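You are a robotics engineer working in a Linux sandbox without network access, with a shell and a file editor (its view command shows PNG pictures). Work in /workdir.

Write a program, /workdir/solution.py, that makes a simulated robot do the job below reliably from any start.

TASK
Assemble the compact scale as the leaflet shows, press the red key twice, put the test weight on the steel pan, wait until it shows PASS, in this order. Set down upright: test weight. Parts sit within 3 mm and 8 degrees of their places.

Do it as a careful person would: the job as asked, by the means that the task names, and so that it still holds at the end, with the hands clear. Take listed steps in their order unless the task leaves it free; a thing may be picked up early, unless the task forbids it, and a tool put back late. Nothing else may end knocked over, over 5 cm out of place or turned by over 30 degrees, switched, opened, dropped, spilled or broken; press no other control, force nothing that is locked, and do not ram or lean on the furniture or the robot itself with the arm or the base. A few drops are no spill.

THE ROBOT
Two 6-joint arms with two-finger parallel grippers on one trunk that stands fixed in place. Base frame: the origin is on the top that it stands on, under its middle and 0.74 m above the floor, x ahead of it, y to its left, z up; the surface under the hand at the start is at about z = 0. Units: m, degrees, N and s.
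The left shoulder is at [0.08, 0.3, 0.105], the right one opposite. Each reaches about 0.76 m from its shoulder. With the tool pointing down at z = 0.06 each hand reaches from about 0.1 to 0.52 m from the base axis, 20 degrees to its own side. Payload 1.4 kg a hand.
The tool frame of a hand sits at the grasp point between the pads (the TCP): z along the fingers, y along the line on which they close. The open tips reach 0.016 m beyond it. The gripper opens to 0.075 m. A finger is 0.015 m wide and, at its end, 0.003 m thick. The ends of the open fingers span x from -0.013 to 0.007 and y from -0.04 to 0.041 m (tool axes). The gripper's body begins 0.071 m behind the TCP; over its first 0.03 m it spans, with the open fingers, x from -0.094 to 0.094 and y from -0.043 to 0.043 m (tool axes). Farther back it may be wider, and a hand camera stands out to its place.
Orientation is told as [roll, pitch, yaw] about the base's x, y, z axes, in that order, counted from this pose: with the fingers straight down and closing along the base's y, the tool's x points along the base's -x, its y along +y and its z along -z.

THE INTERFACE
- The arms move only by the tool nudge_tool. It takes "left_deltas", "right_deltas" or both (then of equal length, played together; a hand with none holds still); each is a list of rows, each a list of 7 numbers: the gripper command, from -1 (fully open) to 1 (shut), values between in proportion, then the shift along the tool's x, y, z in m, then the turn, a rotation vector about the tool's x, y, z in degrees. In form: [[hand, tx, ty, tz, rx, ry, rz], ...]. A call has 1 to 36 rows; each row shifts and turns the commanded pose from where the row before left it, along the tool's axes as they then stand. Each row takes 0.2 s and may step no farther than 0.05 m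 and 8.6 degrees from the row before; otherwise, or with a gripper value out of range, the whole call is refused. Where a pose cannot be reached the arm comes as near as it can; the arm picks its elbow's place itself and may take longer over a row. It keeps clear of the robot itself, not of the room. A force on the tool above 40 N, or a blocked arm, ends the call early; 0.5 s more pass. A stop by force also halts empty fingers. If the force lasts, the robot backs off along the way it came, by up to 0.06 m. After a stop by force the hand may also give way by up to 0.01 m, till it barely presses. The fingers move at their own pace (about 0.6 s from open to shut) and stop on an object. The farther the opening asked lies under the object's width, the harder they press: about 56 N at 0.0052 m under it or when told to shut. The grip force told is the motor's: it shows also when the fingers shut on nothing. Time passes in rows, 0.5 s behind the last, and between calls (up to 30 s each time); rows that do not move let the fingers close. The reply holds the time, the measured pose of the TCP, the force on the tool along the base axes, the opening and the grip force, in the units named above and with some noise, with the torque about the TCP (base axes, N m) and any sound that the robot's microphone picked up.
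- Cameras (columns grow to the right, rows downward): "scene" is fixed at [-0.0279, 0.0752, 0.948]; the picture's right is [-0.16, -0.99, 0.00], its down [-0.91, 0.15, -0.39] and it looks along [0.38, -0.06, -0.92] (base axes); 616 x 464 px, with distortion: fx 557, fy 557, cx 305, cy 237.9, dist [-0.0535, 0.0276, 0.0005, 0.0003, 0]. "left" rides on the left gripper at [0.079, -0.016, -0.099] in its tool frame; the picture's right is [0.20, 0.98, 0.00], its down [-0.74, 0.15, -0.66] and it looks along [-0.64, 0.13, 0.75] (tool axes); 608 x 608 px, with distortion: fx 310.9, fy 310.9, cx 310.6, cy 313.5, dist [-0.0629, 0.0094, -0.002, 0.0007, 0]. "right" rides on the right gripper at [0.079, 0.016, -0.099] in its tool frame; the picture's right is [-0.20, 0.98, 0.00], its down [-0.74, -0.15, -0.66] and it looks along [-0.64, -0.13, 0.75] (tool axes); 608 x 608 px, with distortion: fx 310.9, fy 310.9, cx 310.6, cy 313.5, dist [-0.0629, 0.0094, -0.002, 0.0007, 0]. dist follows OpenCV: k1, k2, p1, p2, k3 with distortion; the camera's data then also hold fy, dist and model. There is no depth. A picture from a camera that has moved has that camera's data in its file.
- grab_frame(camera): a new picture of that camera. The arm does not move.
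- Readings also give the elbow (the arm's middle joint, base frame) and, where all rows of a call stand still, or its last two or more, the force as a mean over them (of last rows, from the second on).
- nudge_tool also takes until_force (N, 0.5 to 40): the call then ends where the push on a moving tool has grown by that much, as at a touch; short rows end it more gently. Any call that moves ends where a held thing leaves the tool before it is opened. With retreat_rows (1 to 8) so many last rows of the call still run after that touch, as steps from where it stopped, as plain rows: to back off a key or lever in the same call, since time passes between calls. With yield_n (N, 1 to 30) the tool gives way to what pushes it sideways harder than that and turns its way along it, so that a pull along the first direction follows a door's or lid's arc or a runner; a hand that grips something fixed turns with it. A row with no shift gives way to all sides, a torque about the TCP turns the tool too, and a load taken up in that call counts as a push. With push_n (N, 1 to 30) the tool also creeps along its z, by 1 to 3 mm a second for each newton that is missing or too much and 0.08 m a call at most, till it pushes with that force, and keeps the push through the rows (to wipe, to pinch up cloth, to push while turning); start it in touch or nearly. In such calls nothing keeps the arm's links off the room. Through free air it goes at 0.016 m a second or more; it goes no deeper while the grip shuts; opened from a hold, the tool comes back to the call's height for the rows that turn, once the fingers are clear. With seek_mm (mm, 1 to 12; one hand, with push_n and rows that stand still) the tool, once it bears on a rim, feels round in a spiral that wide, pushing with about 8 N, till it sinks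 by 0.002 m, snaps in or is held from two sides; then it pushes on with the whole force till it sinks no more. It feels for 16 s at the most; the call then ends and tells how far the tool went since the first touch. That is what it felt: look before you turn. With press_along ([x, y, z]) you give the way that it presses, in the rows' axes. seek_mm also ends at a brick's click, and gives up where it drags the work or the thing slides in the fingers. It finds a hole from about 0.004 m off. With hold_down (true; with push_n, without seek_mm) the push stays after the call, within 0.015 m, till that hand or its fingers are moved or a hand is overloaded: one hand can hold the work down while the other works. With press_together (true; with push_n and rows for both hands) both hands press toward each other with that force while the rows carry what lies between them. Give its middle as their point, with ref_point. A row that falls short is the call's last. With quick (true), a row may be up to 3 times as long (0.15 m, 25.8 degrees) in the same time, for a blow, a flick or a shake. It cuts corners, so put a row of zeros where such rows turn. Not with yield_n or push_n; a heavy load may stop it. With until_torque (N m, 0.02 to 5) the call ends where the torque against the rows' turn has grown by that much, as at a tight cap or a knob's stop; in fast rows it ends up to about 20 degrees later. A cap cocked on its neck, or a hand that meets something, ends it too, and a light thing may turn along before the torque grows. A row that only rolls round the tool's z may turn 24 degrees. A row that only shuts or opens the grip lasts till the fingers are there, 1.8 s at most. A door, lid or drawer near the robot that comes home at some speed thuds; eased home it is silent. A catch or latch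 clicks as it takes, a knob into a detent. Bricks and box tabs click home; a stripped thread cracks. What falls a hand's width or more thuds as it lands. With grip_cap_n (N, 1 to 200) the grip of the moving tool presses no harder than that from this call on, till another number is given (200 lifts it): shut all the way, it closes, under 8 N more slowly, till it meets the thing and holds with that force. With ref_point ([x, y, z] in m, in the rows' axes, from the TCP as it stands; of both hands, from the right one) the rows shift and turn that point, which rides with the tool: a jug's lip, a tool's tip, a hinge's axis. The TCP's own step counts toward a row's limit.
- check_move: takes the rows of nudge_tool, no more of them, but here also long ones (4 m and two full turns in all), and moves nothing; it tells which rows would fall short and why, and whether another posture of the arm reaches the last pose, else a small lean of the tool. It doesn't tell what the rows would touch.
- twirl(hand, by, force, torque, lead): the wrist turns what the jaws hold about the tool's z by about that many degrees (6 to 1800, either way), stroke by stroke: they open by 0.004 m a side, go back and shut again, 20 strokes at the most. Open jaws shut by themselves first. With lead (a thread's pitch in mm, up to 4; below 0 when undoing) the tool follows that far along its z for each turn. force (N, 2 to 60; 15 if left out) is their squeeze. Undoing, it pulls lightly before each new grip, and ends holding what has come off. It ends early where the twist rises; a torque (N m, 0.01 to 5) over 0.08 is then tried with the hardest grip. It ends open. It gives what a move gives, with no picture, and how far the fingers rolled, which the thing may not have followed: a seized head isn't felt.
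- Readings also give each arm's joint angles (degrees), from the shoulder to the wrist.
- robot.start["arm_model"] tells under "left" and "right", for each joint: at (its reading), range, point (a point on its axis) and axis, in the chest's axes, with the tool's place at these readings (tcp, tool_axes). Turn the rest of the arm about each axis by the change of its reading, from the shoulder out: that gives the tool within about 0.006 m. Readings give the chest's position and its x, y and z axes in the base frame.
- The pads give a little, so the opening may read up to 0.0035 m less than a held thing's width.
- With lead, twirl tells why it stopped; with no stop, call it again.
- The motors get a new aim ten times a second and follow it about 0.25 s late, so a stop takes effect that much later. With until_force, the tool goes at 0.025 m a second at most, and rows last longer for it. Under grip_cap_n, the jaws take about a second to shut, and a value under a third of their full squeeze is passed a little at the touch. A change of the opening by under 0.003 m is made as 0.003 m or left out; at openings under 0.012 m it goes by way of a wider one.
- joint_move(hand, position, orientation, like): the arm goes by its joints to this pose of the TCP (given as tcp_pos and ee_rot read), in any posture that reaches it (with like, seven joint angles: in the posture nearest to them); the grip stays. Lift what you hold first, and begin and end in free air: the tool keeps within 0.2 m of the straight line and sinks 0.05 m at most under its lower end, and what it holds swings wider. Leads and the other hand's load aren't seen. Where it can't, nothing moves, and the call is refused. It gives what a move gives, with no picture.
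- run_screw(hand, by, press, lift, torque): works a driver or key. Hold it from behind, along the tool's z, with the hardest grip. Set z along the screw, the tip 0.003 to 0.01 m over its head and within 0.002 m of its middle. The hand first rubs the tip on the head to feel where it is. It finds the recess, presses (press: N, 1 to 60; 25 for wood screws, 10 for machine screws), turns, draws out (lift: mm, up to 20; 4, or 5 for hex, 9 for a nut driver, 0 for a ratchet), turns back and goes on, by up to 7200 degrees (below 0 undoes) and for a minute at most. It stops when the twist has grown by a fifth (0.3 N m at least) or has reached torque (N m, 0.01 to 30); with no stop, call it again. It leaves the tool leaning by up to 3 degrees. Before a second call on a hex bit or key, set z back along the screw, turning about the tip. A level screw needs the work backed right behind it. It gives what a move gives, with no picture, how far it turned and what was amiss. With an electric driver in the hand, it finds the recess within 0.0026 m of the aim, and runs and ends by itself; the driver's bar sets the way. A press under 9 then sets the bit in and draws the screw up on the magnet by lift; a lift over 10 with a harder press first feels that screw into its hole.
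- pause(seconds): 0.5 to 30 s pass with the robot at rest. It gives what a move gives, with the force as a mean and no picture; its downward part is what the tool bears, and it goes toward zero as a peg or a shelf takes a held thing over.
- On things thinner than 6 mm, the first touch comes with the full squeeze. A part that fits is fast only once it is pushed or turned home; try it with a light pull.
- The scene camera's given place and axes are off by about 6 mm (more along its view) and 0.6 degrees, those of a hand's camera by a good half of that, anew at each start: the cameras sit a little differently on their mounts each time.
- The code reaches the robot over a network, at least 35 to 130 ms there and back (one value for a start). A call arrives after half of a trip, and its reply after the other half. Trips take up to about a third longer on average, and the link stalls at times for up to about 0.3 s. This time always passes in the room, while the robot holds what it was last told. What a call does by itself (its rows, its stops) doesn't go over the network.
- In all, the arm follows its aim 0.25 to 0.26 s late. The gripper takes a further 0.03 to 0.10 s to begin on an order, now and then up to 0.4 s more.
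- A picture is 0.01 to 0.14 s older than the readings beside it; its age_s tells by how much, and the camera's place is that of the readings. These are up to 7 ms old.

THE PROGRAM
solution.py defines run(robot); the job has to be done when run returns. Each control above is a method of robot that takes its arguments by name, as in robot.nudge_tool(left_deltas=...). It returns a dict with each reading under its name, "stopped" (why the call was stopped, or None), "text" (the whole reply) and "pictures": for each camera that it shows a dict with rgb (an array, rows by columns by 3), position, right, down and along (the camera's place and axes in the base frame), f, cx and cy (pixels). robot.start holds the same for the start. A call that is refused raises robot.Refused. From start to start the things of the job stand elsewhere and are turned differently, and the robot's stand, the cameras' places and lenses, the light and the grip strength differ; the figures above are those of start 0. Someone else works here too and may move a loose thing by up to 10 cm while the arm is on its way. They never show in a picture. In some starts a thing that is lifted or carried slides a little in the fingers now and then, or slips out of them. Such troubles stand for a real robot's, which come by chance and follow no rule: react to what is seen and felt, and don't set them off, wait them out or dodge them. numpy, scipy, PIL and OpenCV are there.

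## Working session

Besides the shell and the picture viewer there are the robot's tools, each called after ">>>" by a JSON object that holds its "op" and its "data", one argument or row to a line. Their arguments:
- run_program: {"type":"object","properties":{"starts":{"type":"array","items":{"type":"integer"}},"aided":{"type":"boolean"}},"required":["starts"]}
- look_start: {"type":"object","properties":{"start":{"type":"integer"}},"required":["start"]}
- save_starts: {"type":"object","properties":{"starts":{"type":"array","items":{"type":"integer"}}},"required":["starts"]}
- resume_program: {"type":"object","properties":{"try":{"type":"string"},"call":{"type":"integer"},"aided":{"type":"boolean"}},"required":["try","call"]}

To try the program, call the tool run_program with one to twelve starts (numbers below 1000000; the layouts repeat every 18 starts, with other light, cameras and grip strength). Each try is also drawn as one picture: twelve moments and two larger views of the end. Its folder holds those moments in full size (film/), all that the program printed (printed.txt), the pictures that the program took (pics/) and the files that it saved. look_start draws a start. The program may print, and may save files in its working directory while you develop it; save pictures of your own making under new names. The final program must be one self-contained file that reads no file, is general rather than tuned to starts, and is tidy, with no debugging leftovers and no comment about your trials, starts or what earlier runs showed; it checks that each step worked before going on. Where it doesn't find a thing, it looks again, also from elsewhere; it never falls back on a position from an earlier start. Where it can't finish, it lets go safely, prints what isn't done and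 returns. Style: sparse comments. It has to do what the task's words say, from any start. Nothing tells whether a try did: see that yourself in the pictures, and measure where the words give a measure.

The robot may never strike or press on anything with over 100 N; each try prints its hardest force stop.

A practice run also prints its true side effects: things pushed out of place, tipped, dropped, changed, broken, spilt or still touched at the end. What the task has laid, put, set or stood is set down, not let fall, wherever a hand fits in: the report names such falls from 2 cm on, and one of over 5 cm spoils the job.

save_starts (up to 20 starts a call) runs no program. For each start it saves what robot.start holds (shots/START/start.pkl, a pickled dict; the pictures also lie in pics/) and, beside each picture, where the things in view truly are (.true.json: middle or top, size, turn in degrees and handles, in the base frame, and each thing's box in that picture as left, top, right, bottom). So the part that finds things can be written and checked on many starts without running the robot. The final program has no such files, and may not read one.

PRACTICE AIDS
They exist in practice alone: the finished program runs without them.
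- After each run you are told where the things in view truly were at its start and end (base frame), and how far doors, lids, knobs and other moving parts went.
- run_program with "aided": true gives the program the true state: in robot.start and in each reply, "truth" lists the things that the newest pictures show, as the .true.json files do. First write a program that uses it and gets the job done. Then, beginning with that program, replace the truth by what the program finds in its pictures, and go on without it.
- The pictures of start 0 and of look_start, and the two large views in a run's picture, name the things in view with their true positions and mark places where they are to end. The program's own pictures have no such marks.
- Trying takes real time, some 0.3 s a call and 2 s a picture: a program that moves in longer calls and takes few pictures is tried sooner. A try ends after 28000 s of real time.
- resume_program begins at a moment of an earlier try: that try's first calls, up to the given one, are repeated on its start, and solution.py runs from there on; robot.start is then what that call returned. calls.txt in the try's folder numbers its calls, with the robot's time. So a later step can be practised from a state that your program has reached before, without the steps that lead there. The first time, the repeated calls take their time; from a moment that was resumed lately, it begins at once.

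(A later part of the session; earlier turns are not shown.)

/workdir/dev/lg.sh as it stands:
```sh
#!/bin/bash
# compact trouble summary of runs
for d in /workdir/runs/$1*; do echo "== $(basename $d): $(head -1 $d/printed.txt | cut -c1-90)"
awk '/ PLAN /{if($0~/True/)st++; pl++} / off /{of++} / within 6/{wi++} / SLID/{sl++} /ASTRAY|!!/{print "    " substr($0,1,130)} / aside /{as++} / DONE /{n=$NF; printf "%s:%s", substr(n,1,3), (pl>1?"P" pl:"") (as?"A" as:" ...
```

>>> {"op": "run_program", "data": {
  "starts": [1,4,6,7,8,10],
  "aided": true
}}

```text
start 1: the program ran to its end; ended at 418 s after 258 calls; force stops 0; side effects: none; picture: runs/025_start1/film.png
truly, at the start (base frame, m): dust seal middle [0.186, 0.159, 0.014], turned 114.0 degrees; steel pan middle [0.363, -0.123, 0.014], turned -90.0 degrees; pan guard middle [0.334, -0.227, 0.018], turned 63.0 degrees; penlight battery middle [0.323, 0.24, 0.016], turned 5.0 degrees; penlight battery middle [0.192, 0.256, 0.016], turned -9.0 degrees; battery cover middle [0.388, 0.117, 0.018], turned -115.0 degrees; bubble level middle [0.256, 0.273, 0.008], turned -180.0 degrees; pan support middle [0.265, -0.101, 0.016], turned 82.0 degrees; red key middle [0.255, -0.032, 0.031], slid to -0.0 (shut 0.0, open 0.002); test weight middle [0.222, -0.233, 0.042], turned -14.0 degrees; steel pan top [0.363, -0.123, 0.019], turned -90.0 degrees; compact scale middle [0.318, 0.002, 0.03], turned -90.0 degrees; scale job board middle [0.318, 0.002, 0.012], turned -90.0 degrees; grey key middle [0.232, -0.032, 0.031], slid to -0.0 (shut 0.0, open 0.002); leaflet middle [0.579, 0.009, 0.133], turned -90.0 degrees; duster middle [0.568, 0.702, 0.021], its own corners [[0.507, 0.675, 0.001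], [0.473, 0.751, 0.004], [0.582, 0.651, 0.042], [0.623, 0.618, 0.001]], 21% lying open
truly, at the end (base frame, m): dust seal middle [0.181, 0.151, 0.014], turned 114.0 degrees; steel pan middle [0.359, -0.131, 0.014], turned -90.0 degrees; pan guard middle [0.33, -0.235, 0.018], turned 64.0 degrees; battery cover middle [0.38, -0.007, 0.038], turned 90.0 degrees; bubble level middle [0.328, 0.108, 0.017], turned 50.0 degrees; pan support middle [0.261, -0.11, 0.016], turned 82.0 degrees; red key middle [0.249, -0.042, 0.031], slid to -0.0 (shut 0.0, open 0.002); test weight middle [0.218, -0.242, 0.042], turned -13.0 degrees; steel pan top [0.359, -0.131, 0.019], turned -90.0 degrees; compact scale middle [0.312, -0.008, 0.03], turned -90.0 degrees; grey key middle [0.226, -0.042, 0.031], slid to -0.0 (shut 0.0, open 0.002); scale job board middle [0.313, -0.007, 0.012], turned -90.0 degrees; leaflet middle [0.579, 0.009, 0.133], turned -90.0 degrees
truly, parts that move: red key slides from 0 (shut) to 2 (open) mm: -0 at the start, -0 to -0 on the way, -0 at the end; grey key slides from 0 (shut) to 2 (open) mm: -0 at the start, -0 to -0 on the way, -0 at the end
Stopped: row 23 steps farther than a row can; nothing moved. Not done: fit the bubble level; fit the dust seal; fit the pan guard; fit the pan support; fit the steel pan; press the red key; press the red key again; put the test weight on the pan; wait for PASS.
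calls 257 views 65 t 417.5 real 601

start 4: the program ran to its end; ended at 888 s after 581 calls; force stops 0; side effects: none; picture: runs/025_start4/film.png
truly, at the start (base frame, m): dust seal middle [0.227, 0.156, 0.011], turned 101.0 degrees; steel pan middle [0.407, -0.107, 0.014], turned -77.0 degrees; pan guard middle [0.446, -0.267, 0.017], turned -32.0 degrees; penlight battery middle [0.244, 0.071, 0.016], turned -92.0 degrees; penlight battery middle [0.321, 0.239, 0.016], turned 128.0 degrees; battery cover middle [0.484, 0.187, 0.018], turned 70.0 degrees; bubble level middle [0.24, 0.212, 0.017], turned -161.0 degrees; pan support middle [0.312, -0.138, 0.016], turned 93.0 degrees; red key middle [0.305, -0.032, 0.031], slid to -0.0 (shut 0.0, open 0.002); test weight middle [0.286, -0.313, 0.019], turned 178.0 degrees; steel pan top [0.407, -0.107, 0.019], turned -77.0 degrees; compact scale middle [0.368, 0.002, 0.03], turned -90.0 degrees; grey key middle [0.282, -0.032, 0.031], slid to -0.0 (shut 0.0, open 0.002); scale job board middle [0.368, 0.002, 0.012], turned -90.0 degrees; leaflet middle [0.634, 0.046, 0.133], turned -90.0 degrees
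truly, at the end (base frame, m): steel pan middle [0.364, 0.002, 0.05], turned -90.0 degrees; pan guard middle [0.364, 0.002, 0.038], turned -90.0 degrees; battery cover middle [0.436, 0.002, 0.038], turned -90.0 degrees; bubble level middle [0.346, -0.04, 0.032], turned -146.0 degrees; red key middle [0.305, -0.032, 0.031], slid to -0.0 (shut 0.0, open 0.002); test weight middle [0.364, 0.002, 0.088], turned 23.0 degrees; steel pan top [0.364, 0.002, 0.055], turned -90.0 degrees; compact scale middle [0.368, 0.002, 0.03], turned -90.0 degrees; grey key middle [0.282, -0.032, 0.031], slid to -0.0 (shut 0.0, open 0.002); scale job board middle [0.368, 0.002, 0.012], turned -90.0 degrees; leaflet middle [0.634, 0.046, 0.133], turned -90.0 degrees
truly, parts that move: red key slides from 0 (shut) to 2 (open) mm: -0 at the start, -0 to 1.5 on the way, -0 at the end; grey key slides from 0 (shut) to 2 (open) mm: -0 at the start, -0 to -0 on the way, -0 at the end
Stopped: the display does not show PASS. Not done: wait for PASS.
calls 581 views 157 t 888.3 real 1239

start 6: the program ran to its end; ended at 384 s after 250 calls; force stops 0; side effects: none; picture: runs/025_start6/film.png
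truly, at the start (base frame, m): dust seal middle [0.287, -0.088, 0.014], turned 73.0 degrees; steel pan middle [0.402, -0.116, 0.014], turned -18.0 degrees; pan guard middle [0.389, -0.236, 0.018], turned -16.0 degrees; penlight battery middle [0.172, 0.057, 0.013], turned -6.0 degrees; penlight battery middle [0.25, 0.184, 0.016], turned -166.0 degrees; battery cover middle [0.436, 0.15, 0.018], turned -105.0 degrees; bubble level middle [0.169, 0.097, 0.008], turned -88.0 degrees; pan support middle [0.17, -0.24, 0.009], turned 46.0 degrees; red key middle [0.255, -0.032, 0.031], slid to -0.0 (shut 0.0, open 0.002); test weight middle [0.281, -0.175, 0.042], turned 73.0 degrees; steel pan top [0.402, -0.116, 0.019], turned -18.0 degrees; compact scale middle [0.318, 0.002, 0.03], turned -90.0 degrees; grey key middle [0.232, -0.032, 0.031], slid to -0.0 (shut 0.0, open 0.002); scale job board middle [0.318, 0.002, 0.012], turned -90.0 degrees; leaflet middle [0.578, 0.002, 0.133], turned -90.0 degrees
truly, at the end (base frame, m): dust seal middle [0.287, -0.088, 0.014], turned 73.0 degrees; steel pan middle [0.402, -0.116, 0.014], turned -18.0 degrees; pan guard middle [0.389, -0.236, 0.018], turned -16.0 degrees; battery cover middle [0.386, 0.002, 0.038], turned -90.0 degrees; bubble level middle [0.148, 0.15, 0.008], turned 128.0 degrees; pan support middle [0.169, -0.241, 0.008], turned 46.0 degrees; red key middle [0.255, -0.032, 0.031], slid to -0.0 (shut 0.0, open 0.002); test weight middle [0.281, -0.175, 0.042], turned 73.0 degrees; steel pan top [0.402, -0.116, 0.019], turned -18.0 degrees; compact scale middle [0.318, 0.002, 0.03], turned -90.0 degrees; grey key middle [0.232, -0.032, 0.031], slid to -0.0 (shut 0.0, open 0.002); scale job board middle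 [0.318, 0.002, 0.012], turned -90.0 degrees; leaflet middle [0.578, 0.002, 0.133], turned -90.0 degrees
truly, parts that move: red key slides from 0 (shut) to 2 (open) mm: -0 at the start, -0 to -0 on the way, -0 at the end; grey key slides from 0 (shut) to 2 (open) mm: -0 at the start, -0 to -0 on the way, -0 at the end
Stopped: there is no way to take the bubble level. Not done: fit the bubble level; fit the dust seal; fit the pan guard; fit the pan support; fit the steel pan; press the red key; press the red key again; put the test weight on the pan; wait for PASS.
calls 250 views 66 t 384.4 real 543

start 7: the program ran to its end; ended at 647 s after 439 calls; force stops 0; side effects: none; picture: runs/025_start7/film.png
truly, at the start (base frame, m): dust seal middle [0.293, 0.218, 0.011], turned -74.0 degrees; steel pan middle [0.413, -0.173, 0.014], turned -90.0 degrees; pan guard middle [0.462, -0.261, 0.018], turned -143.0 degrees; penlight battery middle [0.32, 0.14, 0.016], turned 127.0 degrees; penlight battery middle [0.287, 0.283, 0.007], turned -39.0 degrees; battery cover middle [0.448, 0.203, 0.018], turned 172.0 degrees; bubble level middle [0.243, 0.087, 0.017], turned -23.0 degrees; pan support middle [0.376, -0.275, 0.016], turned 3.0 degrees; red key middle [0.305, -0.082, 0.031], slid to -0.0 (shut 0.0, open 0.002); test weight middle [0.237, -0.287, 0.042], turned 14.0 degrees; steel pan top [0.413, -0.173, 0.019], turned -90.0 degrees; compact scale middle [0.368, -0.048, 0.03], turned -90.0 degrees; grey key middle [0.282, -0.082, 0.031], slid to -0.0 (shut 0.0, open 0.002); scale job board middle [0.368, -0.048, 0.012], turned -90.0 degrees; leaflet middle [0.628, -0.048, 0.133], turned -90.0 degrees; duster middle [0.618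, 0.652, 0.021], its own corners [[0.557, 0.625, 0.001], [0.523, 0.701, 0.004], [0.632, 0.601, 0.042], [0.673, 0.568, 0.001]], 21% lying open
truly, at the end (base frame, m): dust seal middle [0.364, -0.047, 0.034], turned 44.0 degrees; steel pan middle [0.364, -0.048, 0.05], turned -90.0 degrees; pan guard middle [0.364, -0.048, 0.038], turned -90.0 degrees; battery cover middle [0.436, -0.048, 0.038], turned 90.0 degrees; bubble level middle [0.346, -0.09, 0.032], turned 169.0 degrees; pan support middle [0.364, -0.048, 0.046], turned 91.0 degrees; red key middle [0.305, -0.082, 0.031], slid to -0.0 (shut 0.0, open 0.002); test weight middle [0.364, -0.047, 0.088], turned 58.0 degrees; steel pan top [0.364, -0.048, 0.055], turned -90.0 degrees; compact scale middle [0.368, -0.048, 0.03], turned -90.0 degrees; grey key middle [0.282, -0.082, 0.031], slid to -0.0 (shut 0.0, open 0.002); scale job board middle [0.368, -0.048, 0.012], turned -90.0 degrees; leaflet middle [0.628, -0.048, 0.133], turned -90.0 degrees; duster middle [0.618, 0.652, 0.021], its own corners [[0.557, 0.625, 0.001], [0.523, 0.701, 0.004], [0.632, 0.601, 0.042], [0.673, 0.568, 0.001]], 21% lying open
truly, parts that move: red key slides from 0 (shut) to 2 (open) mm: -0 at the start, -0 to 1.5 on the way, -0 at the end; grey key slides from 0 (shut) to 2 (open) mm: -0 at the start, -0 to -0 on the way, -0 at the end
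The scale is assembled and shows PASS.
calls 439 views 115 t 647.1 real 893

start 8: the program ran to its end; ended at 716 s after 554 calls; force stops 1, the hardest at 40 N; side effects: none; picture: runs/025_start8/film.png
truly, at the start (base frame, m): dust seal middle [0.18, 0.014, 0.012], turned 70.0 degrees; steel pan middle [0.363, -0.123, 0.014], turned -90.0 degrees; pan guard middle [0.37, -0.25, 0.018], turned 164.0 degrees; penlight battery middle [0.175, 0.308, 0.007], turned 34.0 degrees; penlight battery middle [0.227, 0.184, 0.016], turned -122.0 degrees; battery cover middle [0.351, 0.116, 0.018], turned 101.0 degrees; bubble level middle [0.294, 0.198, 0.017], turned 150.0 degrees; pan support middle [0.253, -0.123, 0.019], turned -90.0 degrees; red key middle [0.255, -0.032, 0.031], slid to -0.0 (shut 0.0, open 0.002); test weight middle [0.211, -0.193, 0.042], turned -23.0 degrees; steel pan top [0.363, -0.123, 0.019], turned -90.0 degrees; compact scale middle [0.318, 0.002, 0.03], turned -90.0 degrees; leaflet middle [0.578, 0.053, 0.133], turned -89.0 degrees; scale job board middle [0.318, 0.002, 0.012], turned -90.0 degrees; grey key middle [0.232, -0.032, 0.031], slid to -0.0 (shut 0.0, open 0.002); duster middle [0.568, 0.702, 0.021], its own corners [[0.507, 0.675, 0.001], [0.473, 0.751, 0.004], [0.582, 0.651, 0.042], [0.623, 0.618, 0.001]], 21% lying open
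truly, at the end (base frame, m): steel pan middle [0.315, 0.001, 0.05], turned -90.0 degrees; pan guard middle [0.314, 0.002, 0.038], turned 90.0 degrees; battery cover middle [0.386, 0.002, 0.038], turned 90.0 degrees; bubble level middle [0.296, -0.041, 0.032], turned 173.0 degrees; red key middle [0.256, -0.033, 0.031], slid to -0.0 (shut 0.0, open 0.002); test weight middle [0.314, 0.001, 0.088], turned -11.0 degrees; steel pan top [0.315, 0.001, 0.055], turned -90.0 degrees; compact scale middle [0.318, 0.001, 0.03], turned -90.0 degrees; leaflet middle [0.578, 0.053, 0.133], turned -89.0 degrees; scale job board middle [0.318, 0.002, 0.012], turned -90.0 degrees; grey key middle [0.233, -0.033, 0.031], slid to -0.0 (shut 0.0, open 0.002); duster middle [0.568, 0.702, 0.021], its own corners [[0.507, 0.675, 0.001], [0.473, 0.751, 0.004], [0.582, 0.651, 0.042], [0.623, 0.618, 0.001]], 21% lying open
truly, parts that move: red key slides from 0 (shut) to 2 (open) mm: -0 at the start, -0 to 1.5 on the way, -0 at the end; grey key slides from 0 (shut) to 2 (open) mm: -0 at the start, -0 to -0 on the way, -0 at the end
The scale is assembled and shows PASS.
calls 554 views 148 t 716.0 real 1077

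start 10: the program ran to its end; ended at 661 s after 473 calls; force stops 0; side effects: none; picture: runs/025_start10/film.png
truly, at the start (base frame, m): dust seal middle [0.227, 0.293, 0.011], turned 145.0 degrees; steel pan middle [0.454, -0.068, 0.014], turned -176.0 degrees; pan guard middle [0.445, -0.158, 0.018], turned -94.0 degrees; penlight battery middle [0.383, 0.3, 0.016], turned -84.0 degrees; penlight battery middle [0.25, 0.25, 0.016], turned 176.0 degrees; battery cover middle [0.47, 0.196, 0.018], turned -10.0 degrees; bubble level middle [0.239, 0.172, 0.017], turned -71.0 degrees; pan support middle [0.335, -0.13, 0.016], turned -83.0 degrees; red key middle [0.305, 0.018, 0.031], slid to -0.0 (shut 0.0, open 0.002); test weight middle [0.27, -0.2, 0.042], turned -25.0 degrees; steel pan top [0.454, -0.068, 0.019], turned -176.0 degrees; compact scale middle [0.368, 0.052, 0.03], turned -90.0 degrees; scale job board middle [0.368, 0.052, 0.012], turned -90.0 degrees; grey key middle [0.282, 0.018, 0.031], slid to -0.0 (shut 0.0, open 0.002); leaflet middle [0.622, 0.066, 0.133], turned -91.0 degrees
truly, at the end (base frame, m): dust seal middle [0.364, 0.052, 0.034], turned -75.0 degrees; steel pan middle [0.454, -0.068, 0.014], turned -176.0 degrees; pan guard middle [0.445, -0.158, 0.018], turned -94.0 degrees; battery cover middle [0.436, 0.052, 0.038], turned -90.0 degrees; bubble level middle [0.346, 0.01, 0.032], turned -82.0 degrees; pan support middle [0.335, -0.13, 0.016], turned -83.0 degrees; red key middle [0.305, 0.018, 0.031], slid to -0.0 (shut 0.0, open 0.002); test weight middle [0.27, -0.2, 0.042], turned -25.0 degrees; steel pan top [0.454, -0.068, 0.019], turned -176.0 degrees; compact scale middle [0.368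, 0.052, 0.03], turned -90.0 degrees; grey key middle [0.282, 0.017, 0.031], slid to -0.0 (shut 0.0, open 0.002); scale job board middle [0.368, 0.052, 0.012], turned -90.0 degrees; leaflet middle [0.622, 0.066, 0.133], turned -91.0 degrees
truly, parts that move: red key slides from 0 (shut) to 2 (open) mm: -0 at the start, -0 to -0 on the way, -0 at the end; grey key slides from 0 (shut) to 2 (open) mm: -0 at the start, -0 to -0 on the way, -0 at the end
Stopped: row 3 steps farther than a row can; nothing moved. Not done: fit the dust seal; fit the pan guard; fit the pan support; fit the steel pan; press the red key; press the red key again; put the test weight on the pan; wait for PASS.
The hands are not clear: row 1 steps farther than a row can; nothing moved.
calls 471 views 131 t 660.0 real 943
```

```bash
cd /workdir; dev/lg.sh 025; echo; tail -12 runs/025_start1/log.txt | cut -c1-160; echo; tail -22 runs/025_start4/log.txt | awk '{printf "%s ",$NF}'; echo; sed -n '/DONE battery cover/,$p' runs/025_start6/log.txt | grep -v "align" | cut -c1-140 | uniq -f2 -c | head -30
```

```text
== 025_start1: Stopped: row 23 steps farther than a row can; nothing moved. Not done: fit the bubble leve
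    c70 v21 ASTRAY the battery is not where it was
bat: bat:P2A1 cov:     c242 v63 !! nudge_tool None [('left hand out of reach, approached as far as the arm can', 'row 21 (row 21: the arm would meet the 
 | rest P1 A1 o0 w0 S0
== 025_start10: Stopped: row 3 steps farther than a row can; nothing moved. Not done: fit the dust seal; f
bat: bat: cov: lev:     c210 v54 ASTRAY the dust seal is not under the hand
    c370 v101 ASTRAY the dust seal is not where it was
 | rest P6 A2 o14 w7 S2
== 025_start4: Stopped: the display does not show PASS. Not done: wait for PASS.
bat: bat:P2A1 cov: lev:     c222 v59 ASTRAY the dust seal is not where it was
sea: gua: sup:P2A1 pan: wei:P2o4w2  | rest P0 A0 o0 w0 S0
== 025_start6: Stopped: there is no way to take the bubble level. Not done: fit the bubble level; fit the
bat:     c105 v29 ASTRAY the bubble level is not where it was
bat:P2A1 cov:o4w2  | rest P1 A0 o0 w0 S0
== 025_start7: The scale is assembled and shows PASS.
bat: bat: cov:o3 lev: sea: gua: sup: pan: wei:  | rest P0 A0 o0 w0 S0
== 025_start8: The scale is assembled and shows PASS.
bat:     c108 v29 ASTRAY the battery is not under the hand
bat:P2 cov: lev: sea:o3w2 gua: sup: pan:P2A1o9w7     c503 v134 !! nudge_tool stopped in row 3 (left hand): the force on the tool passed its limit at 40 N (the readings are from after 
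wei:  | rest P0 A0 o0 w0 S0

c229 v60 PLAN bubble level left 5.56 True 0.02 [-44.0 -166.0 12.0] [0.0 -0.5 -0.8]
c234 v60    align [0.3 0.9 -0.1] [-0.0 -0.1 -0.2]
c235 v61 hover True 0.94 67 [0.2 -0.4 0.2] [-0.5 -0.8 1.0]
c236 v61    align [0.1 -0.4 -0.7] [0.1 0.1 -0.1]
c236 v61 down [0.1 0.1 0.0 0.1 0.1 0.8]
c237 v61 shut 14.70 16.00 33.20
c240 v63 held True 0.97 0.94 31 [-0.0 0.9 -0.0 0.2 -0.2 0.1] 14.70 err[0.2 0.9 0.3] tilt 90
c242 v63 !! nudge_tool None [('left hand out of reach, approached as far as the arm can', 'row 21 (row 21: the arm would meet the other arm; short by 0.026 m an
c242 v63 SAYS ['left hand out of reach, approached as far as the arm can: row 21 (row 21: the arm would meet the other arm; short by 0.026 m and 0.0 degrees)'] 
c244 v64 held True 0.95 0.94 31 [-0.1 1.0 -0.1 0.3 -0.3 0.2] 14.70 err[0.0 -0.5 0.9] tilt 23
c251 v64    align [-0.1 0.4 0.6] [-0.1 0.1 0.1]
c253 v64 aside [10.0 104.0 12.0]

2.5] 4.8] 0 0.3] 0 weight SOOO SOOO SOOO SOOO SOOO SOOO SOOO SOOO SOOO SOOO SOOO SOOO SOOO SOOO SOOO SOOO 
      1 c238 v63 DONE battery cover
      1 c246 v65 inspect bubble level 0.96 106 [0.1 -0.6 0.2] err[-0.3 -0.2 0.4] tilt 90
      1 c246 v65 PLAN bubble level right 5.91 True 0.02 [-38.0 182.0 12.0] [0.3 0.3 -0.9]
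```

```bash
cd /workdir; sed -n '/DONE steel pan/,$p' runs/025_start4/log.txt | grep -v "align\|  wide" | cut -c1-150 | head -40; grep -n "^\(4[7-9][0-9]\|5[0-9][0-9]\) " runs/025_start4/calls.txt | awk 'NR%10==0{printf "%s %s | ",$1,$2}'
```

```text
c429 v113 DONE steel pan
c436 v114 pressing 4 [-1.3 0.6 -7.5] [0.8 -1.1 4.5] click
c440 v115 display CAL CAL
c445 v116 pressing 4 [-1.8 0.9 -6.8] [0.6 -2.2 6.0] click
c449 v117 display SOOO SOOO
c457 v119 inspect test weight 0.65 221 [-0.4 -0.1 0.6] err[-0.3 -0.9 1.1] tilt 90
c457 v119 PLAN test weight right 4.83 False 0.04 [-4.0 0.0 55.5] [0.1 0.5 -0.8]
c463 v120 hover True 0.70 166 [-0.6 -1.9 0.5] [-0.6 3.2 -2.3]
c466 v121 hover True 0.72 166 [0.1 -0.2 0.2] [-1.0 1.1 -0.6]
c467 v121 down [-0.1 -0.3 -0.4 -0.8 0.9 0.9]
c468 v121 shut 37.30 38.00 59.50
c471 v123 held True 0.87 0.55 90 [-0.0 0.4 0.2 -0.2 -1.1 -0.5] 37.30 err[-1.0 -2.3 0.8] tilt 89
c478 v124 held False 0.17 0.82 135 [-0.3 0.7 -0.2 -0.1 -0.8 -0.3] 37.30 err[-2.5 -2.0 -1.7] tilt 1
c478 v124 off [-1.5 0.0 -5.2] [0.5 0.7 0.0]
c483 v125 held False 0.26 0.77 128 [-0.3 0.7 -0.2 -0.1 -0.8 -0.3] 37.30 err[-2.8 -1.1 -1.7] tilt 1
c483 v125 off [0.2 0.9 -1.2] [-0.2 -0.1 -0.0]
c485 v126 held False 0.32 0.81 134 [-0.3 0.6 -0.3 -0.2 -0.8 -0.2] 37.30 err[-2.8 -1.0 -1.8] tilt 1
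c485 v126 within 6.50 [0.2 1.0 -0.3] [-0.1 -0.2 -0.0] [-1.1 1.9 -5.0] 
c486 v126 push 2 [-0.8 -0.2 -3.6] [0.1 0.9 0.0] [-1.1 -1.3 1.2] 
c488 v127 held False 0.19 0.78 129 [-0.3 0.6 -0.3 -0.2 -0.7 -0.3] 37.30 err[-3.3 -1.6 -3.2] tilt 0
c488 v127 within 2.50 [-0.3 0.4 -3.7] [-0.1 0.6 -0.0] [0.0 5.0 1.2] 
c496 v129 SEATED test weight 0.40 [0.4 0.2 0.9] [-0.4 0.6 0.0] 0.72 [2.7 2.2 0.2] [-0.3 0.2 0.0] err[-2.6 -1.8 1.4] tilt 0
c502 v131 inspect test weight 0.69 241 [-0.1 -0.0 0.1] err[-0.4 0.2 0.8] tilt 0
c502 v131 PLAN test weight left 0.41 False 0.04 [-4.0 0.0 55.5] [0.3 0.1 -1.0]
c510 v132 hover True 0.64 123 [0.1 -0.4 -0.3] [0.2 1.3 -0.4]
c513 v132 down [0.1 -0.1 -0.1 0.3 -0.8 -0.8]
c514 v132 shut 37.30 38.00 60.10
c517 v134 held True 1.00 0.70 111 [0.2 -0.2 -0.0 -0.1 -0.4 0.0] 37.30 err[0.5 -0.1 0.5] tilt 2
c523 v135 held True 0.97 0.58 92 [0.6 0.2 0.2 -0.2 -0.1 -0.0] 37.30 err[0.3 -0.5 1.2] tilt 1
c523 v135 off [-2.7 -1.5 0.7] [-0.1 0.9 0.0]
c526 v136 held True 0.97 0.58 91 [0.6 0.2 0.1 -0.2 -0.2 -0.1] 37.30 err[0.3 -0.3 0.7] tilt 1
c526 v136 off [0.3 -0.3 0.2] [-0.1 -0.0 0.0]
c528 v137 held True 0.97 0.59 93 [0.5 0.2 0.1 -0.2 -0.2 -0.1] 37.30 err[0.2 -0.1 0.9] tilt 1
c528 v137 within 6.50 [0.2 -0.1 0.4] [-0.2 -0.1 -0.0] [1.4 -1.4 -2.9] 
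c529 v137 push 2 [-0.7 0.8 -0.9] [0.4 0.0 -0.0] [1.6 0.3 2.5] 
c531 v138 held True 0.98 0.55 86 [0.3 0.0 0.0 -0.1 -0.3 -0.2] 37.30 err[0.1 -0.2 0.7] tilt 0
c531 v138 within 2.50 [0.1 -0.2 0.2] [-0.2 -0.3 -0.0] [-0.9 0.2 0.3] 
c539 v140 SEATED test weight 0.66 [0.2 -0.1 0.4] [-0.4 0.1 0.0] 0.68 [0.2 -0.1 0.6] [-0.5 0.1 0.0] err[0.2 -0.1 0.9] tilt 0
c539 v140 DONE test weight
c542 v141 display PASS SOOO
479:479 719.6 | 489:489 731.1 | 499:499 747.9 | 509:509 771.1 | 519:519 790.8 | 529:529 803.9 | 539:539 819.8 | 549:549 836.0 | 559:559 849.4 | 569:569 866.7 | 579:579 880.4 | 
```

```bash
cd /workdir; ls; wc -l src/*.py; cat build.py; cat dev/dbg.py; cat dev/lg.sh
```

```text
build.py
dev
pics
runs
shots
solution.py
src
src_v1
start0
v
  111 src/p1_geom.py
   67 src/p2_kin.py
  206 src/p3_vision.py
  164 src/p4_models.py
  204 src/p5_arm.py
   97 src/p6_terrain.py
  169 src/p7_find.py
   67 src/p8_plan.py
  475 src/p9_job.py
 1560 total
import glob,sys,re
s=''.join(open(f).read().rstrip('\n')+'\n' if i==0 else '\n\n'+open(f).read().strip('\n')+'\n' for i,f in enumerate(sorted(glob.glob('/workdir/src/p*.py'))))
if 'final' in sys.argv:
    s=''.join(l for l in s.splitlines(True) if '#dbg' not in l)
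else:
    s+='\n\n'+open('/workdir/dev/dbg.py').read()
    for a in sys.argv[1:]: s+='\n\n'+open(a).read()
compile(s,'solution.py','exec')
open('/workdir/solution.py','w').write(s); print(len(s.splitlines()),'lines')
# ---- dev hooks (prepended in debug builds)
import pickle as _pk, time as _time
UNITS = np.array([DEG] * 3 + [MM] * 3)
_LOG = open('log.txt', 'w'); _V = []; _T0 = _time.time(); _TRUTH = {}; _STATE = dict(calls=0, t=0.0, S=None)
def _f(a):
    if isinstance(a, (np.ndarray, list, tuple)):
        try: return '[' + ' '.join('%.1f' % x if abs(x) > 1 or True else '%.2f' % x for x in np.ravel(a)) + ']'
        except Exception: return str(a)
    if isinstance(a, (float, np.floating)): return '%.2f' % a
    return str(a)
def note(*a):
    _LOG.write('c%d v%d %s\n' % (_STATE['calls'], len(_V) - 1, ' '.join(map(_f, a)))); _LOG.flush()
def _eat(r):
    if not isinstance(r, dict): return
    _STATE['t'] = r.get('t', _STATE['t'])
    tr = [t for t in r.get('truth') or [] if 'centre' in t]
    if tr: _STATE['truth'] = tr
    for t in tr:
        _TRUTH.setdefault(t['name'], {}); 
        if t['name'] == 'compact scale' and _STATE['S'] is None: _STATE['S'] = np.array(t['centre']) * [1, 1, 0]
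    for n in {t['name'] for t in tr}: _TRUTH[n] = [t for t in tr if t['name'] == n] + [t for t in _TRUTH[n] if n == 'penlight battery'][:4]
class Spy:
    def __init__(self, robot):
        self.r = robot; self.start = robot.start; self.Refused = robot.Refused; _eat(robot.start)
    def __getattr__(self, name):
        def call(**k):
            r = getattr(self.r, name)(**k); _STATE['calls'] += 1; _eat(r)
            if r.get('stopped') or any('out of reach' in q for q in r): note('!!', name, r.get('stopped'), [(q, r[q]) for q in r if 'out of reach' in q])
            if name in ('nudge_tool', 'pause'):
                odd = [l for l in r['text'].splitlines() if not l.startswith(('t:', 'left_', 'right_', 'chest ', 'left joints allow', 'right joints allow', 'truth'))]
                if odd and not odd[0].startswith('heard: snap') and not odd[0].startswith('heard: click'): note('SAYS', [l[:150] for l in odd[:3]], [q for q in r if not q.startswith(('left', 'right', 'chest')) and q not in ('stopped', 'text', 't', 'pictures', 'truth')])
            return r
        return call
def versus(job, part):
    ts = [t for n, l in _TRUTH.items() if n.endswith(part.kind.name) for t in l]
    if not ts or _STATE['S'] is None: return ''
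    t = min(ts, key=lambda t: norm(t['centre'] - _STATE['S'] - part.middle))
    return 'err' + _f((part.middle - t['centre'] + _STATE['S']) / MM) + ' tilt %s' % t['tilt']
def keep(view, job):
    d = {a: b for a, b in view.__dict__.items() if a not in ('arm', 'image', 'covered')}
    d.update(side=view.arm.side, camera=view.arm.camera, png=cv2.imencode('.png', view.image.astype(np.uint8))[1], cov=cv2.imencode('.png', view.covered)[1],
             truth=_STATE.get('truth'), call=_STATE['calls'], parts=[(p.kind.name, p.pose) for p in job.loose + job.fitted], width=view.arm.width, errors=view.arm.errors)
    _V.append(d)
def mark(view, part):
    _V[-1]['mark'] = (part.kind.name, part.pose); _V[-1]['taken'] = part.taken
def dump(job):
    _pk.dump(dict(V=_V, S=_STATE['S'], base=job.arms[0].foot @ shift(-job.arms[0].chain.points[0])), open('log.pkl', 'wb'))
    print('calls', _STATE['calls'], 'views', len(_V), 't', _STATE['t'], 'real', round(_time.time() - _T0))
_run = run
def run(robot):
    try: _run(Spy(robot))
    finally: dump(_STATE['job'])
#!/bin/bash
# compact trouble summary of runs
for d in /workdir/runs/$1*; do echo "== $(basename $d): $(head -1 $d/printed.txt | cut -c1-90)"
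awk '/ PLAN /{if($0~/True/)st++; pl++} / off /{of++} / within 6/{wi++} / SLID/{sl++} /ASTRAY|!!/{print "    " substr($0,1,130)} / aside /{as++} / DONE /{n=$NF; printf "%s:%s", substr(n,1,3), (pl>1?"P" pl:"") (as?"A" as:"") (of>2?"o" of:"") (wi>1?"w" wi:"") (sl?"S" sl:""); printf " "; pl=st=of=wi=sl=as=0} END{print " | rest P" pl " A" as " o" of " w" wi " S" sl}' $d/log.txt; done
```

```bash
cd /workdir; cat src/p1_geom.py src/p2_kin.py src/p3_vision.py
```

```text
import copy
import itertools
from collections import namedtuple
from functools import partial

import cv2
import numpy as np
from scipy.spatial.transform import Rotation

MM = 1e-3
DEG = np.pi / 180
X, Y, Z = np.eye(3)
DOWN = np.diag([-1.0, 1.0, -1.0])
SIDES = ("left", "right")


class Failed(Exception):
    """A step did not work."""


# ---------------------------------------------------------------- geometry

def rot(vector):
    return cv2.Rodrigues(np.asarray(vector, float))[0]


def rotvec(R):
    return Rotation.from_matrix(R).as_rotvec()


def pose(R=np.eye(3), t=(0, 0, 0)):
    M = np.eye(4)
    M[:3, :3], M[:3, 3] = R, t
    return M


def shift(t):
    return pose(t=t)


def turn(vector):
    return pose(rot(vector))


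def inv(M):
    return pose(M[:3, :3].T, -M[:3, :3].T @ M[:3, 3])


def move(M, points):
    return np.asarray(points) @ M[:3, :3].T + M[:3, 3]


def exp(d):
    return pose(rot(d[:3]), d[3:])


def log(M):
    return np.r_[rotvec(M[:3, :3]), M[:3, 3]]


def adjoint(M):
    """Takes a twist [turn, shift] from the frame M to its parent."""
    R = M[:3, :3]
    return np.block([[R, np.zeros((3, 3))], [np.cross(M[:3, 3], R.T).T, R]])


def spread(degrees, millimetres):
    """Covariance of a twist."""
    return np.diag(np.r_[np.ones(3) * degrees * DEG, np.ones(3) * millimetres * MM] ** 2)


def unit(v):
    return v / (np.linalg.norm(v, axis=-1, keepdims=True) + 1e-12)


def norm(v):
    return np.linalg.norm(v, axis=-1)


def wrap(angle):
    return (angle + np.pi) % (2 * np.pi) - np.pi


def aligning(a, b):
    """The smallest rotation that takes direction a to direction b."""
    axis = np.cross(a, b)
    return rot(unit(axis) * np.arctan2(norm(axis), a @ b))


def rectangle(x, y, a, b, r=0.0):
    signs = [(1, 1), (-1, 1), (-1, -1), (1, -1)]
    arc = np.linspace(0, np.pi / 2, 5 if r else 1)
    return np.array([[x + sx * (a - r) + r * np.cos(t + k * np.pi / 2),
                      y + sy * (b - r) + r * np.sin(t + k * np.pi / 2)]
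                     for k, (sx, sy) in enumerate(signs) for t in arc])


def circle(r, n=36):
    t = np.arange(n) * 2 * np.pi / n
    return r * np.c_[np.cos(t), np.sin(t)]


def solid(outline, *heights):
    """Corners in metres of a prism that is given in millimetres."""
    return np.vstack([np.c_[outline, np.full(len(outline), z)] for z in heights]) * MM


def lathe(*profile):
    """Corners of a round solid; its profile is pairs of radius and height in millimetres."""
    return np.vstack([solid(circle(r), z) for r, z in profile])

# ---------------------------------------------------------------- kinematics

class Chain:
    """Closed-form kinematics of one arm. Joint angles are in radians."""

    def __init__(self, model, chest):
        used = [0, 1, 3, 4, 5, 6]
        self.low, self.high = np.array(model["range"])[used].T * DEG
        self.home = np.array(model["at"])[used] * DEG
        self.points = np.array(model["point"])[used] + chest
        self.axes = unit(np.array(model["axis"])[used])
        self.tool = pose(Rotation.from_matrix(np.array(model["tool_axes"]).T).as_matrix(), model["tcp"] + chest)
        straight = self.home * [0, 1, 1, 1, 0, 0] + [0, 0, 0, 0, np.pi / 2, 0]
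        self.tool, self.points, self.axes = self.frames(straight)
        self.home = straight
        self.signs = np.sign([self.axes[0, 2], self.axes[4, 0], self.axes[5, 2]])
        wrist = self.points[5] + self.axes[5] * ((self.points[4] - self.points[5]) @ self.axes[5])
        self.wrist = move(inv(self.tool), wrist)
        flat = (np.vstack([self.points[:4], wrist]) @ [1, 0, 1j])
        self.shoulder = flat[1] - flat[0].real
        self.links = np.diff(flat[1:])
        self.pitch = np.arctan2(-self.tool[0, 2], -self.tool[2, 2])

    def frames(self, q):
        M, points, axes = np.eye(4), [], []
        for point, axis, angle in zip(self.points, self.axes, q - self.home):
            points.append(move(M, point))
            axes.append(M[:3, :3] @ axis)
            R = rot(axis * angle)
            M = M @ pose(R, point - R @ point)
        return M @ self.tool, np.array(points), np.array(axes)

    def forward(self, q):
        return self.frames(q)[0]

    def jacobian(self, q):
        """Turn and shift of the tool in base axes for each joint."""
        M, points, axes = self.frames(q)
        return np.vstack([axes.T, np.cross(axes, M[:3, 3] - points).T])

    def solve(self, M):
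        """Joint angles for one pose or an array of poses; NaN beyond reach."""
        R = M[..., :3, :3]
        wrist = M[..., :3, 3] + R @ self.wrist
        ground = (wrist - self.points[0]) @ [1, 1j, 0]
        heading = np.angle(ground)
        level = (R[..., 0, :] + 1j * R[..., 1, :]) * np.exp(-1j * heading)[..., None]
        pitch = np.arctan2(-level[..., 2].real, -R[..., 2, 2])
        side = np.arcsin(np.clip(level[..., 2].imag, -1, 1))
        ahead = level.real * np.cos(pitch)[..., None] - R[..., 2, :] * np.sin(pitch)[..., None]
        roll = np.arctan2(-ahead[..., 1], -ahead[..., 0])
        total = pitch - self.pitch
        upper, fore, last = self.links
        reach = np.abs(ground) + 1j * wrist[..., 2] - self.shoulder - last * np.exp(-1j * total)
        cosine = (np.abs(reach) ** 2 - abs(upper) ** 2 - abs(fore) ** 2) / (2 * abs(upper) * abs(fore))
        bend = np.arccos(np.where(np.abs(cosine) < 1, cosine, np.nan))
        second = bend + np.angle(fore / upper)
        first = np.angle((upper + fore * np.exp(-1j * second)) * np.conj(reach))
        change = [heading * self.signs[0], first, second, total - first - second,
                  side * self.signs[1], roll * self.signs[2]]
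        return self.home + np.stack(change, -1)

    def margin(self, q):
        """Distance to the nearest joint limit."""
        return np.nan_to_num(np.minimum(q - self.low, self.high - q).min(-1), nan=-1.0)



# ---------------------------------------------------------------- vision

# Colour weights: the inside of an outline is higher in this channel than its outside.
LIGHT = np.array([0.33, 0.34, 0.33])
BLUE = np.array([-0.7, 0.0, 0.7])
RED = np.array([0.7, -0.35, -0.35])
YELLOW = np.array([0.35, 0.35, -0.7])
DARK = np.array([0.2, -1.4, 0.3])
GREEN = np.array([-0.8, 1.6, -0.8])
LIME = np.array([-0.6, 0.9, -0.3])
ANY = np.zeros(3)

Edges = namedtuple("Edges", "points pixels normals colours")
Fit = namedtuple("Fit", "pose score count information")


class Shape:
    """Convex solids that form one silhouette, or lie in layers along z, and convex marks that face away from z = 0.

    Of a sleeve round the z axis only the side towards the camera counts.
    """

    def __init__(self, solids, marks=(), layered=False, sleeve=False):
        self.solids, self.marks, self.layered, self.sleeve = list(solids), list(marks), layered, sleeve


class View:
    """A picture, the camera's pose and the pixels that are known to be covered."""

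    def __init__(self, picture):
        self.image = picture["rgb"].astype(np.float32)
        self.size = np.array(self.image.shape[1::-1])
        self.focal = np.array([picture["f"], picture.get("fy", picture["f"])])
        self.centre = np.array([picture["cx"], picture["cy"]])
        self.dist = np.array(picture.get("dist", np.zeros(5)), float)
        axes = np.array([picture["right"], picture["down"], picture["along"]]).T
        self.pose = pose(Rotation.from_matrix(axes).as_matrix(), picture["position"])
        self.covered = np.zeros(self.image.shape[:2], np.uint8)

    def flatten(self, points):
        local = move(inv(self.pose), points)
        depth = np.maximum(local[..., 2:], 0.01)
        return local[..., :2] / depth, depth[..., 0]

    def ahead(self, corners, M):
        """The part of a convex solid at pose M that lies in front of the camera."""
        depth = move(inv(self.pose) @ M, corners)[:, 2] - 0.02
        front, back = depth > 0, depth <= 0
        if front.all() or back.all():
            return corners
        share = (depth[front, None] / (depth[front, None] - depth[back]))[..., None]
        return np.vstack([corners[front], *(corners[front, None] * (1 - share) + corners[back] * share)])

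    def distort(self, flat):
        k1, k2, p1, p2, k3 = self.dist
        x, y = flat[..., 0], flat[..., 1]
        r = np.minimum(x * x + y * y, 3.0)
        gain = 1 + r * (k1 + r * (k2 + r * k3))
        bent = [x * gain + 2 * p1 * x * y + p2 * (r + 2 * x * x), y * gain + p1 * (r + 2 * y * y) + 2 * p2 * x * y]
        return np.stack(bent, -1) * self.focal + self.centre

    def project(self, points):
        return self.distort(self.flatten(points)[0])

    def shows(self, pixels):
        inside = ((pixels > 3) & (pixels < self.size - 4)).all(-1)
        index = np.clip(pixels, 0, self.size - 1).round().astype(int)
        return inside & (self.covered[index[..., 1], index[..., 0]] == 0)

    def sample(self, pixels, image=None):
        return cv2.remap(self.image if image is None else image, pixels.astype(np.float32), None,
                         cv2.INTER_LINEAR, borderMode=cv2.BORDER_REPLICATE)

    def without(self, solids, border=3):
        """This view with the given convex solids covered."""
        other = copy.copy(self)
        other.covered = self.covered.copy()
        for corners in solids:
            flat, depth = self.flatten(self.ahead(corners, np.eye(4)))
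            if depth.max() > 0.02:
                hull = cv2.convexHull(np.clip(flat, -4, 4).astype(np.float32))[:, 0]
                rim = np.linspace(hull, np.roll(hull, -1, 0), 6, axis=1).reshape(-1, 2)
                rim = [self.distort(rim).round().astype(np.int32)]
                cv2.fillPoly(other.covered, rim, 1)
                cv2.polylines(other.covered, rim, True, 1, 2 * border + 1)
        return other

    def edges(self, shape, M, step=3.0):
        """Evenly spaced points on the visible outlines of a shape at pose M."""
        eye = move(inv(M), self.pose[:3, 3])
        pieces = shape.solids + [mark for mark in shape.marks if eye[2] / mark[0][-1, 2] > 1]
        ends, sides = [], []
        for corners, _ in pieces:
            corners = self.ahead(corners, M)
            flat, depth = self.flatten(move(M, corners))
            hull = cv2.convexHull((flat * 300).astype(np.float32), returnPoints=False)[:, 0]
            ends.append(np.c_[corners / depth[:, None], 1 / depth, flat][hull])
            sides.append(len(hull))
        first, last = np.vstack(ends), np.vstack([np.roll(e, -1, 0) for e in ends])
        owner = np.repeat(np.arange(len(pieces)), sides)
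        along = (last - first)[:, 4:]
        outward = unit(along[:, ::-1] * [1, -1])
        run = np.r_[0, np.cumsum(norm(along) * self.focal[0])]
        at = np.arange(step / 2, run[-1], step)
        side = np.searchsorted(run, at, "right") - 1
        mixed = first[side] + (last - first)[side] * ((at - run[side]) / np.diff(run)[side])[:, None]
        flat = mixed[:, 4:]
        pixels = self.distort(flat)
        keep = self.shows(pixels) & (mixed[:, 3] < 40) & (norm(flat) < 1.6)
        if len(shape.solids) > 1:
            beyond = (flat + outward[side] * 1.5 / self.focal[0]) @ outward.T - (first[:, 4:] * outward).sum(1)
            inside = np.maximum.reduceat(beyond, np.r_[0, np.cumsum(sides)[:-1]], 1)[:, :len(shape.solids)] < 0
            if shape.layered:
                distances = np.array([abs(eye[2] - corners[:, 2].mean()) for corners, _ in pieces])
                inside &= distances[:len(shape.solids)] < distances[owner[side], None]
            keep &= ~inside.any(1) | (owner[side] >= len(shape.solids))
        tangent = self.distort(flat + 1e-4 * unit(along)[side]) - pixels
        colours = np.array([colour for _, colour in pieces])[owner[side]]
        points = mixed[:, :3] / mixed[:, 3:4]
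        if shape.sleeve:
            keep &= (unit(points[:, :2]) * unit((eye - points)[:, :2])).sum(1) > -0.15
        found = points, pixels, unit(tangent[:, ::-1] * [1, -1]), colours
        return Edges(*[a[keep] for a in found])

    def search(self, edges, radius):
        """Distance along each normal to the likeliest edge, and that edge's contrast."""
        steps = np.arange(-radius - 1.5, radius + 1.6, 0.5)
        line = edges.pixels[:, None] + steps[:, None] * edges.normals[:, None]
        aside = edges.normals[:, None, ::-1] * [1, -1]
        profile = (self.sample(line - aside) + self.sample(line) + self.sample(line + aside)) / 3
        fall = contrast((profile[:, :-4] + profile[:, 1:-3] - profile[:, 3:-1] - profile[:, 4:]) / 2, edges.colours)
        steps, left, middle, right = steps[3:-3], fall[:, :-2], fall[:, 1:-1], fall[:, 2:]
        merit = np.sqrt(np.maximum(middle, 0)) * np.exp(-0.5 * (steps / radius) ** 2)
        merit *= (middle >= left) & (middle > right) & self.shows(line[:, 3:-3])
        best = np.arange(len(merit)), merit.argmax(1)
        bend = np.minimum(left[best] - 2 * middle[best] + right[best], -1e-6)
        offset = steps[best[1]] + 0.25 * np.clip((left[best] - right[best]) / bend, -1, 1)
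        return offset, np.where(merit[best] > 0, middle[best], 0)

    def slopes(self, edges, M):
        """How far each edge point moves along its normal under a twist of the shape."""
        points = move(M, edges.points)
        change = self.project(points[:, None] + 1e-5 * M[:3, :3].T) - self.project(points)[:, None]
        gradient = (change * edges.normals[:, None]).sum(-1) / 1e-5
        return np.c_[np.cross(edges.points, gradient), gradient]

    def scan(self, shape, poses, radius, blur=2.0):
        """Slides each pose's outline over the picture; gives (score, pose), best first."""
        soft = cv2.GaussianBlur(self.image, (0, 0), blur)
        falls = [cv2.Sobel(soft, -1, *order) * (-blur / 4) for order in ((1, 0), (0, 1))]
        span = np.arange(0, radius + 1, blur)
        span = np.r_[-span[:0:-1], span]
        slides = np.stack(np.meshgrid(span, span), -1).reshape(-1, 2)
        results = []
        for M in poses:
            edges = self.edges(shape, M)
            if len(edges.points) < 8:
                continue
            edges = Edges(*[a[::len(a) // 120 + 1] for a in edges])
            at = edges.pixels[:, None] + slides
            fall = sum(self.sample(at, f) * n[:, None, None] for f, n in zip(falls, edges.normals.T))
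            score = (np.tanh(contrast(fall, edges.colours) / 12) * self.shows(at)).sum(0) / (len(at) + 5)
            J = self.slopes(edges, M)[:, 3:] @ M[:2, :3].T
            d = np.linalg.solve(J.T @ J + np.eye(2), J.T @ edges.normals @ slides[score.argmax()])
            results.append((score.max(), shift([*d, 0]) @ M))
        return sorted(results, key=lambda result: -result[0])


def contrast(fall, colours):
    signed = np.einsum("nsc,nc->ns", fall, colours)
    blind = ~colours.any(1)
    signed[blind] = norm(fall[blind]) / 2
    return signed


def fit(shape, views, start, doubt, radii=(8, 6, 4, 3, 2, 2), prior=None):
    """Moves a shape onto the edges in the views; doubt is the covariance of the prior pose.

    Where there are several views, each may shift by a pixel or so on its own.
    """
    M, prior, count = start, start if prior is None else prior, len(views)
    stiffness = np.eye(6 + 2 * count) * (2.0 if count > 1 else 1e6)
    stiffness[:6, :6] = np.linalg.inv(doubt)
    shifts = np.zeros((count, 2))
    for radius in radii:
        seen = []
        for k, view in enumerate(views):
            edges = view.edges(shape, M)
            if len(edges.points):
                edges = edges._replace(pixels=edges.pixels + shifts[k])
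                J = np.c_[view.slopes(edges, M), np.kron(np.eye(count)[k], edges.normals)]
                seen.append((*view.search(edges, radius), J))
        if not seen:
            return Fit(M, 0.0, 0, np.zeros((6, 6)))
        offset, strength, J = (np.concatenate(a) for a in zip(*seen))
        pull, d = stiffness @ np.r_[log(inv(M) @ prior), -shifts.ravel()], np.zeros(len(stiffness))
        for softness in (3, 1.5, 1, 1):
            weight = np.clip(strength / 20, 0, 1) / (1 + ((offset - J @ d) * 4 / radius / softness) ** 2)
            weight /= max(1.0, radius / 2) ** 2
            information = (J.T * weight) @ J
            d = np.linalg.solve(information + stiffness, (J.T * weight) @ offset + pull)
        M, shifts = M @ exp(d[:6]), shifts + d[6:].reshape(-1, 2)
    hits = (np.abs(offset - J @ d) < 0.9) & (strength > 5)
    return Fit(M, hits.mean(), int(hits.sum()), information[:6, :6])
```

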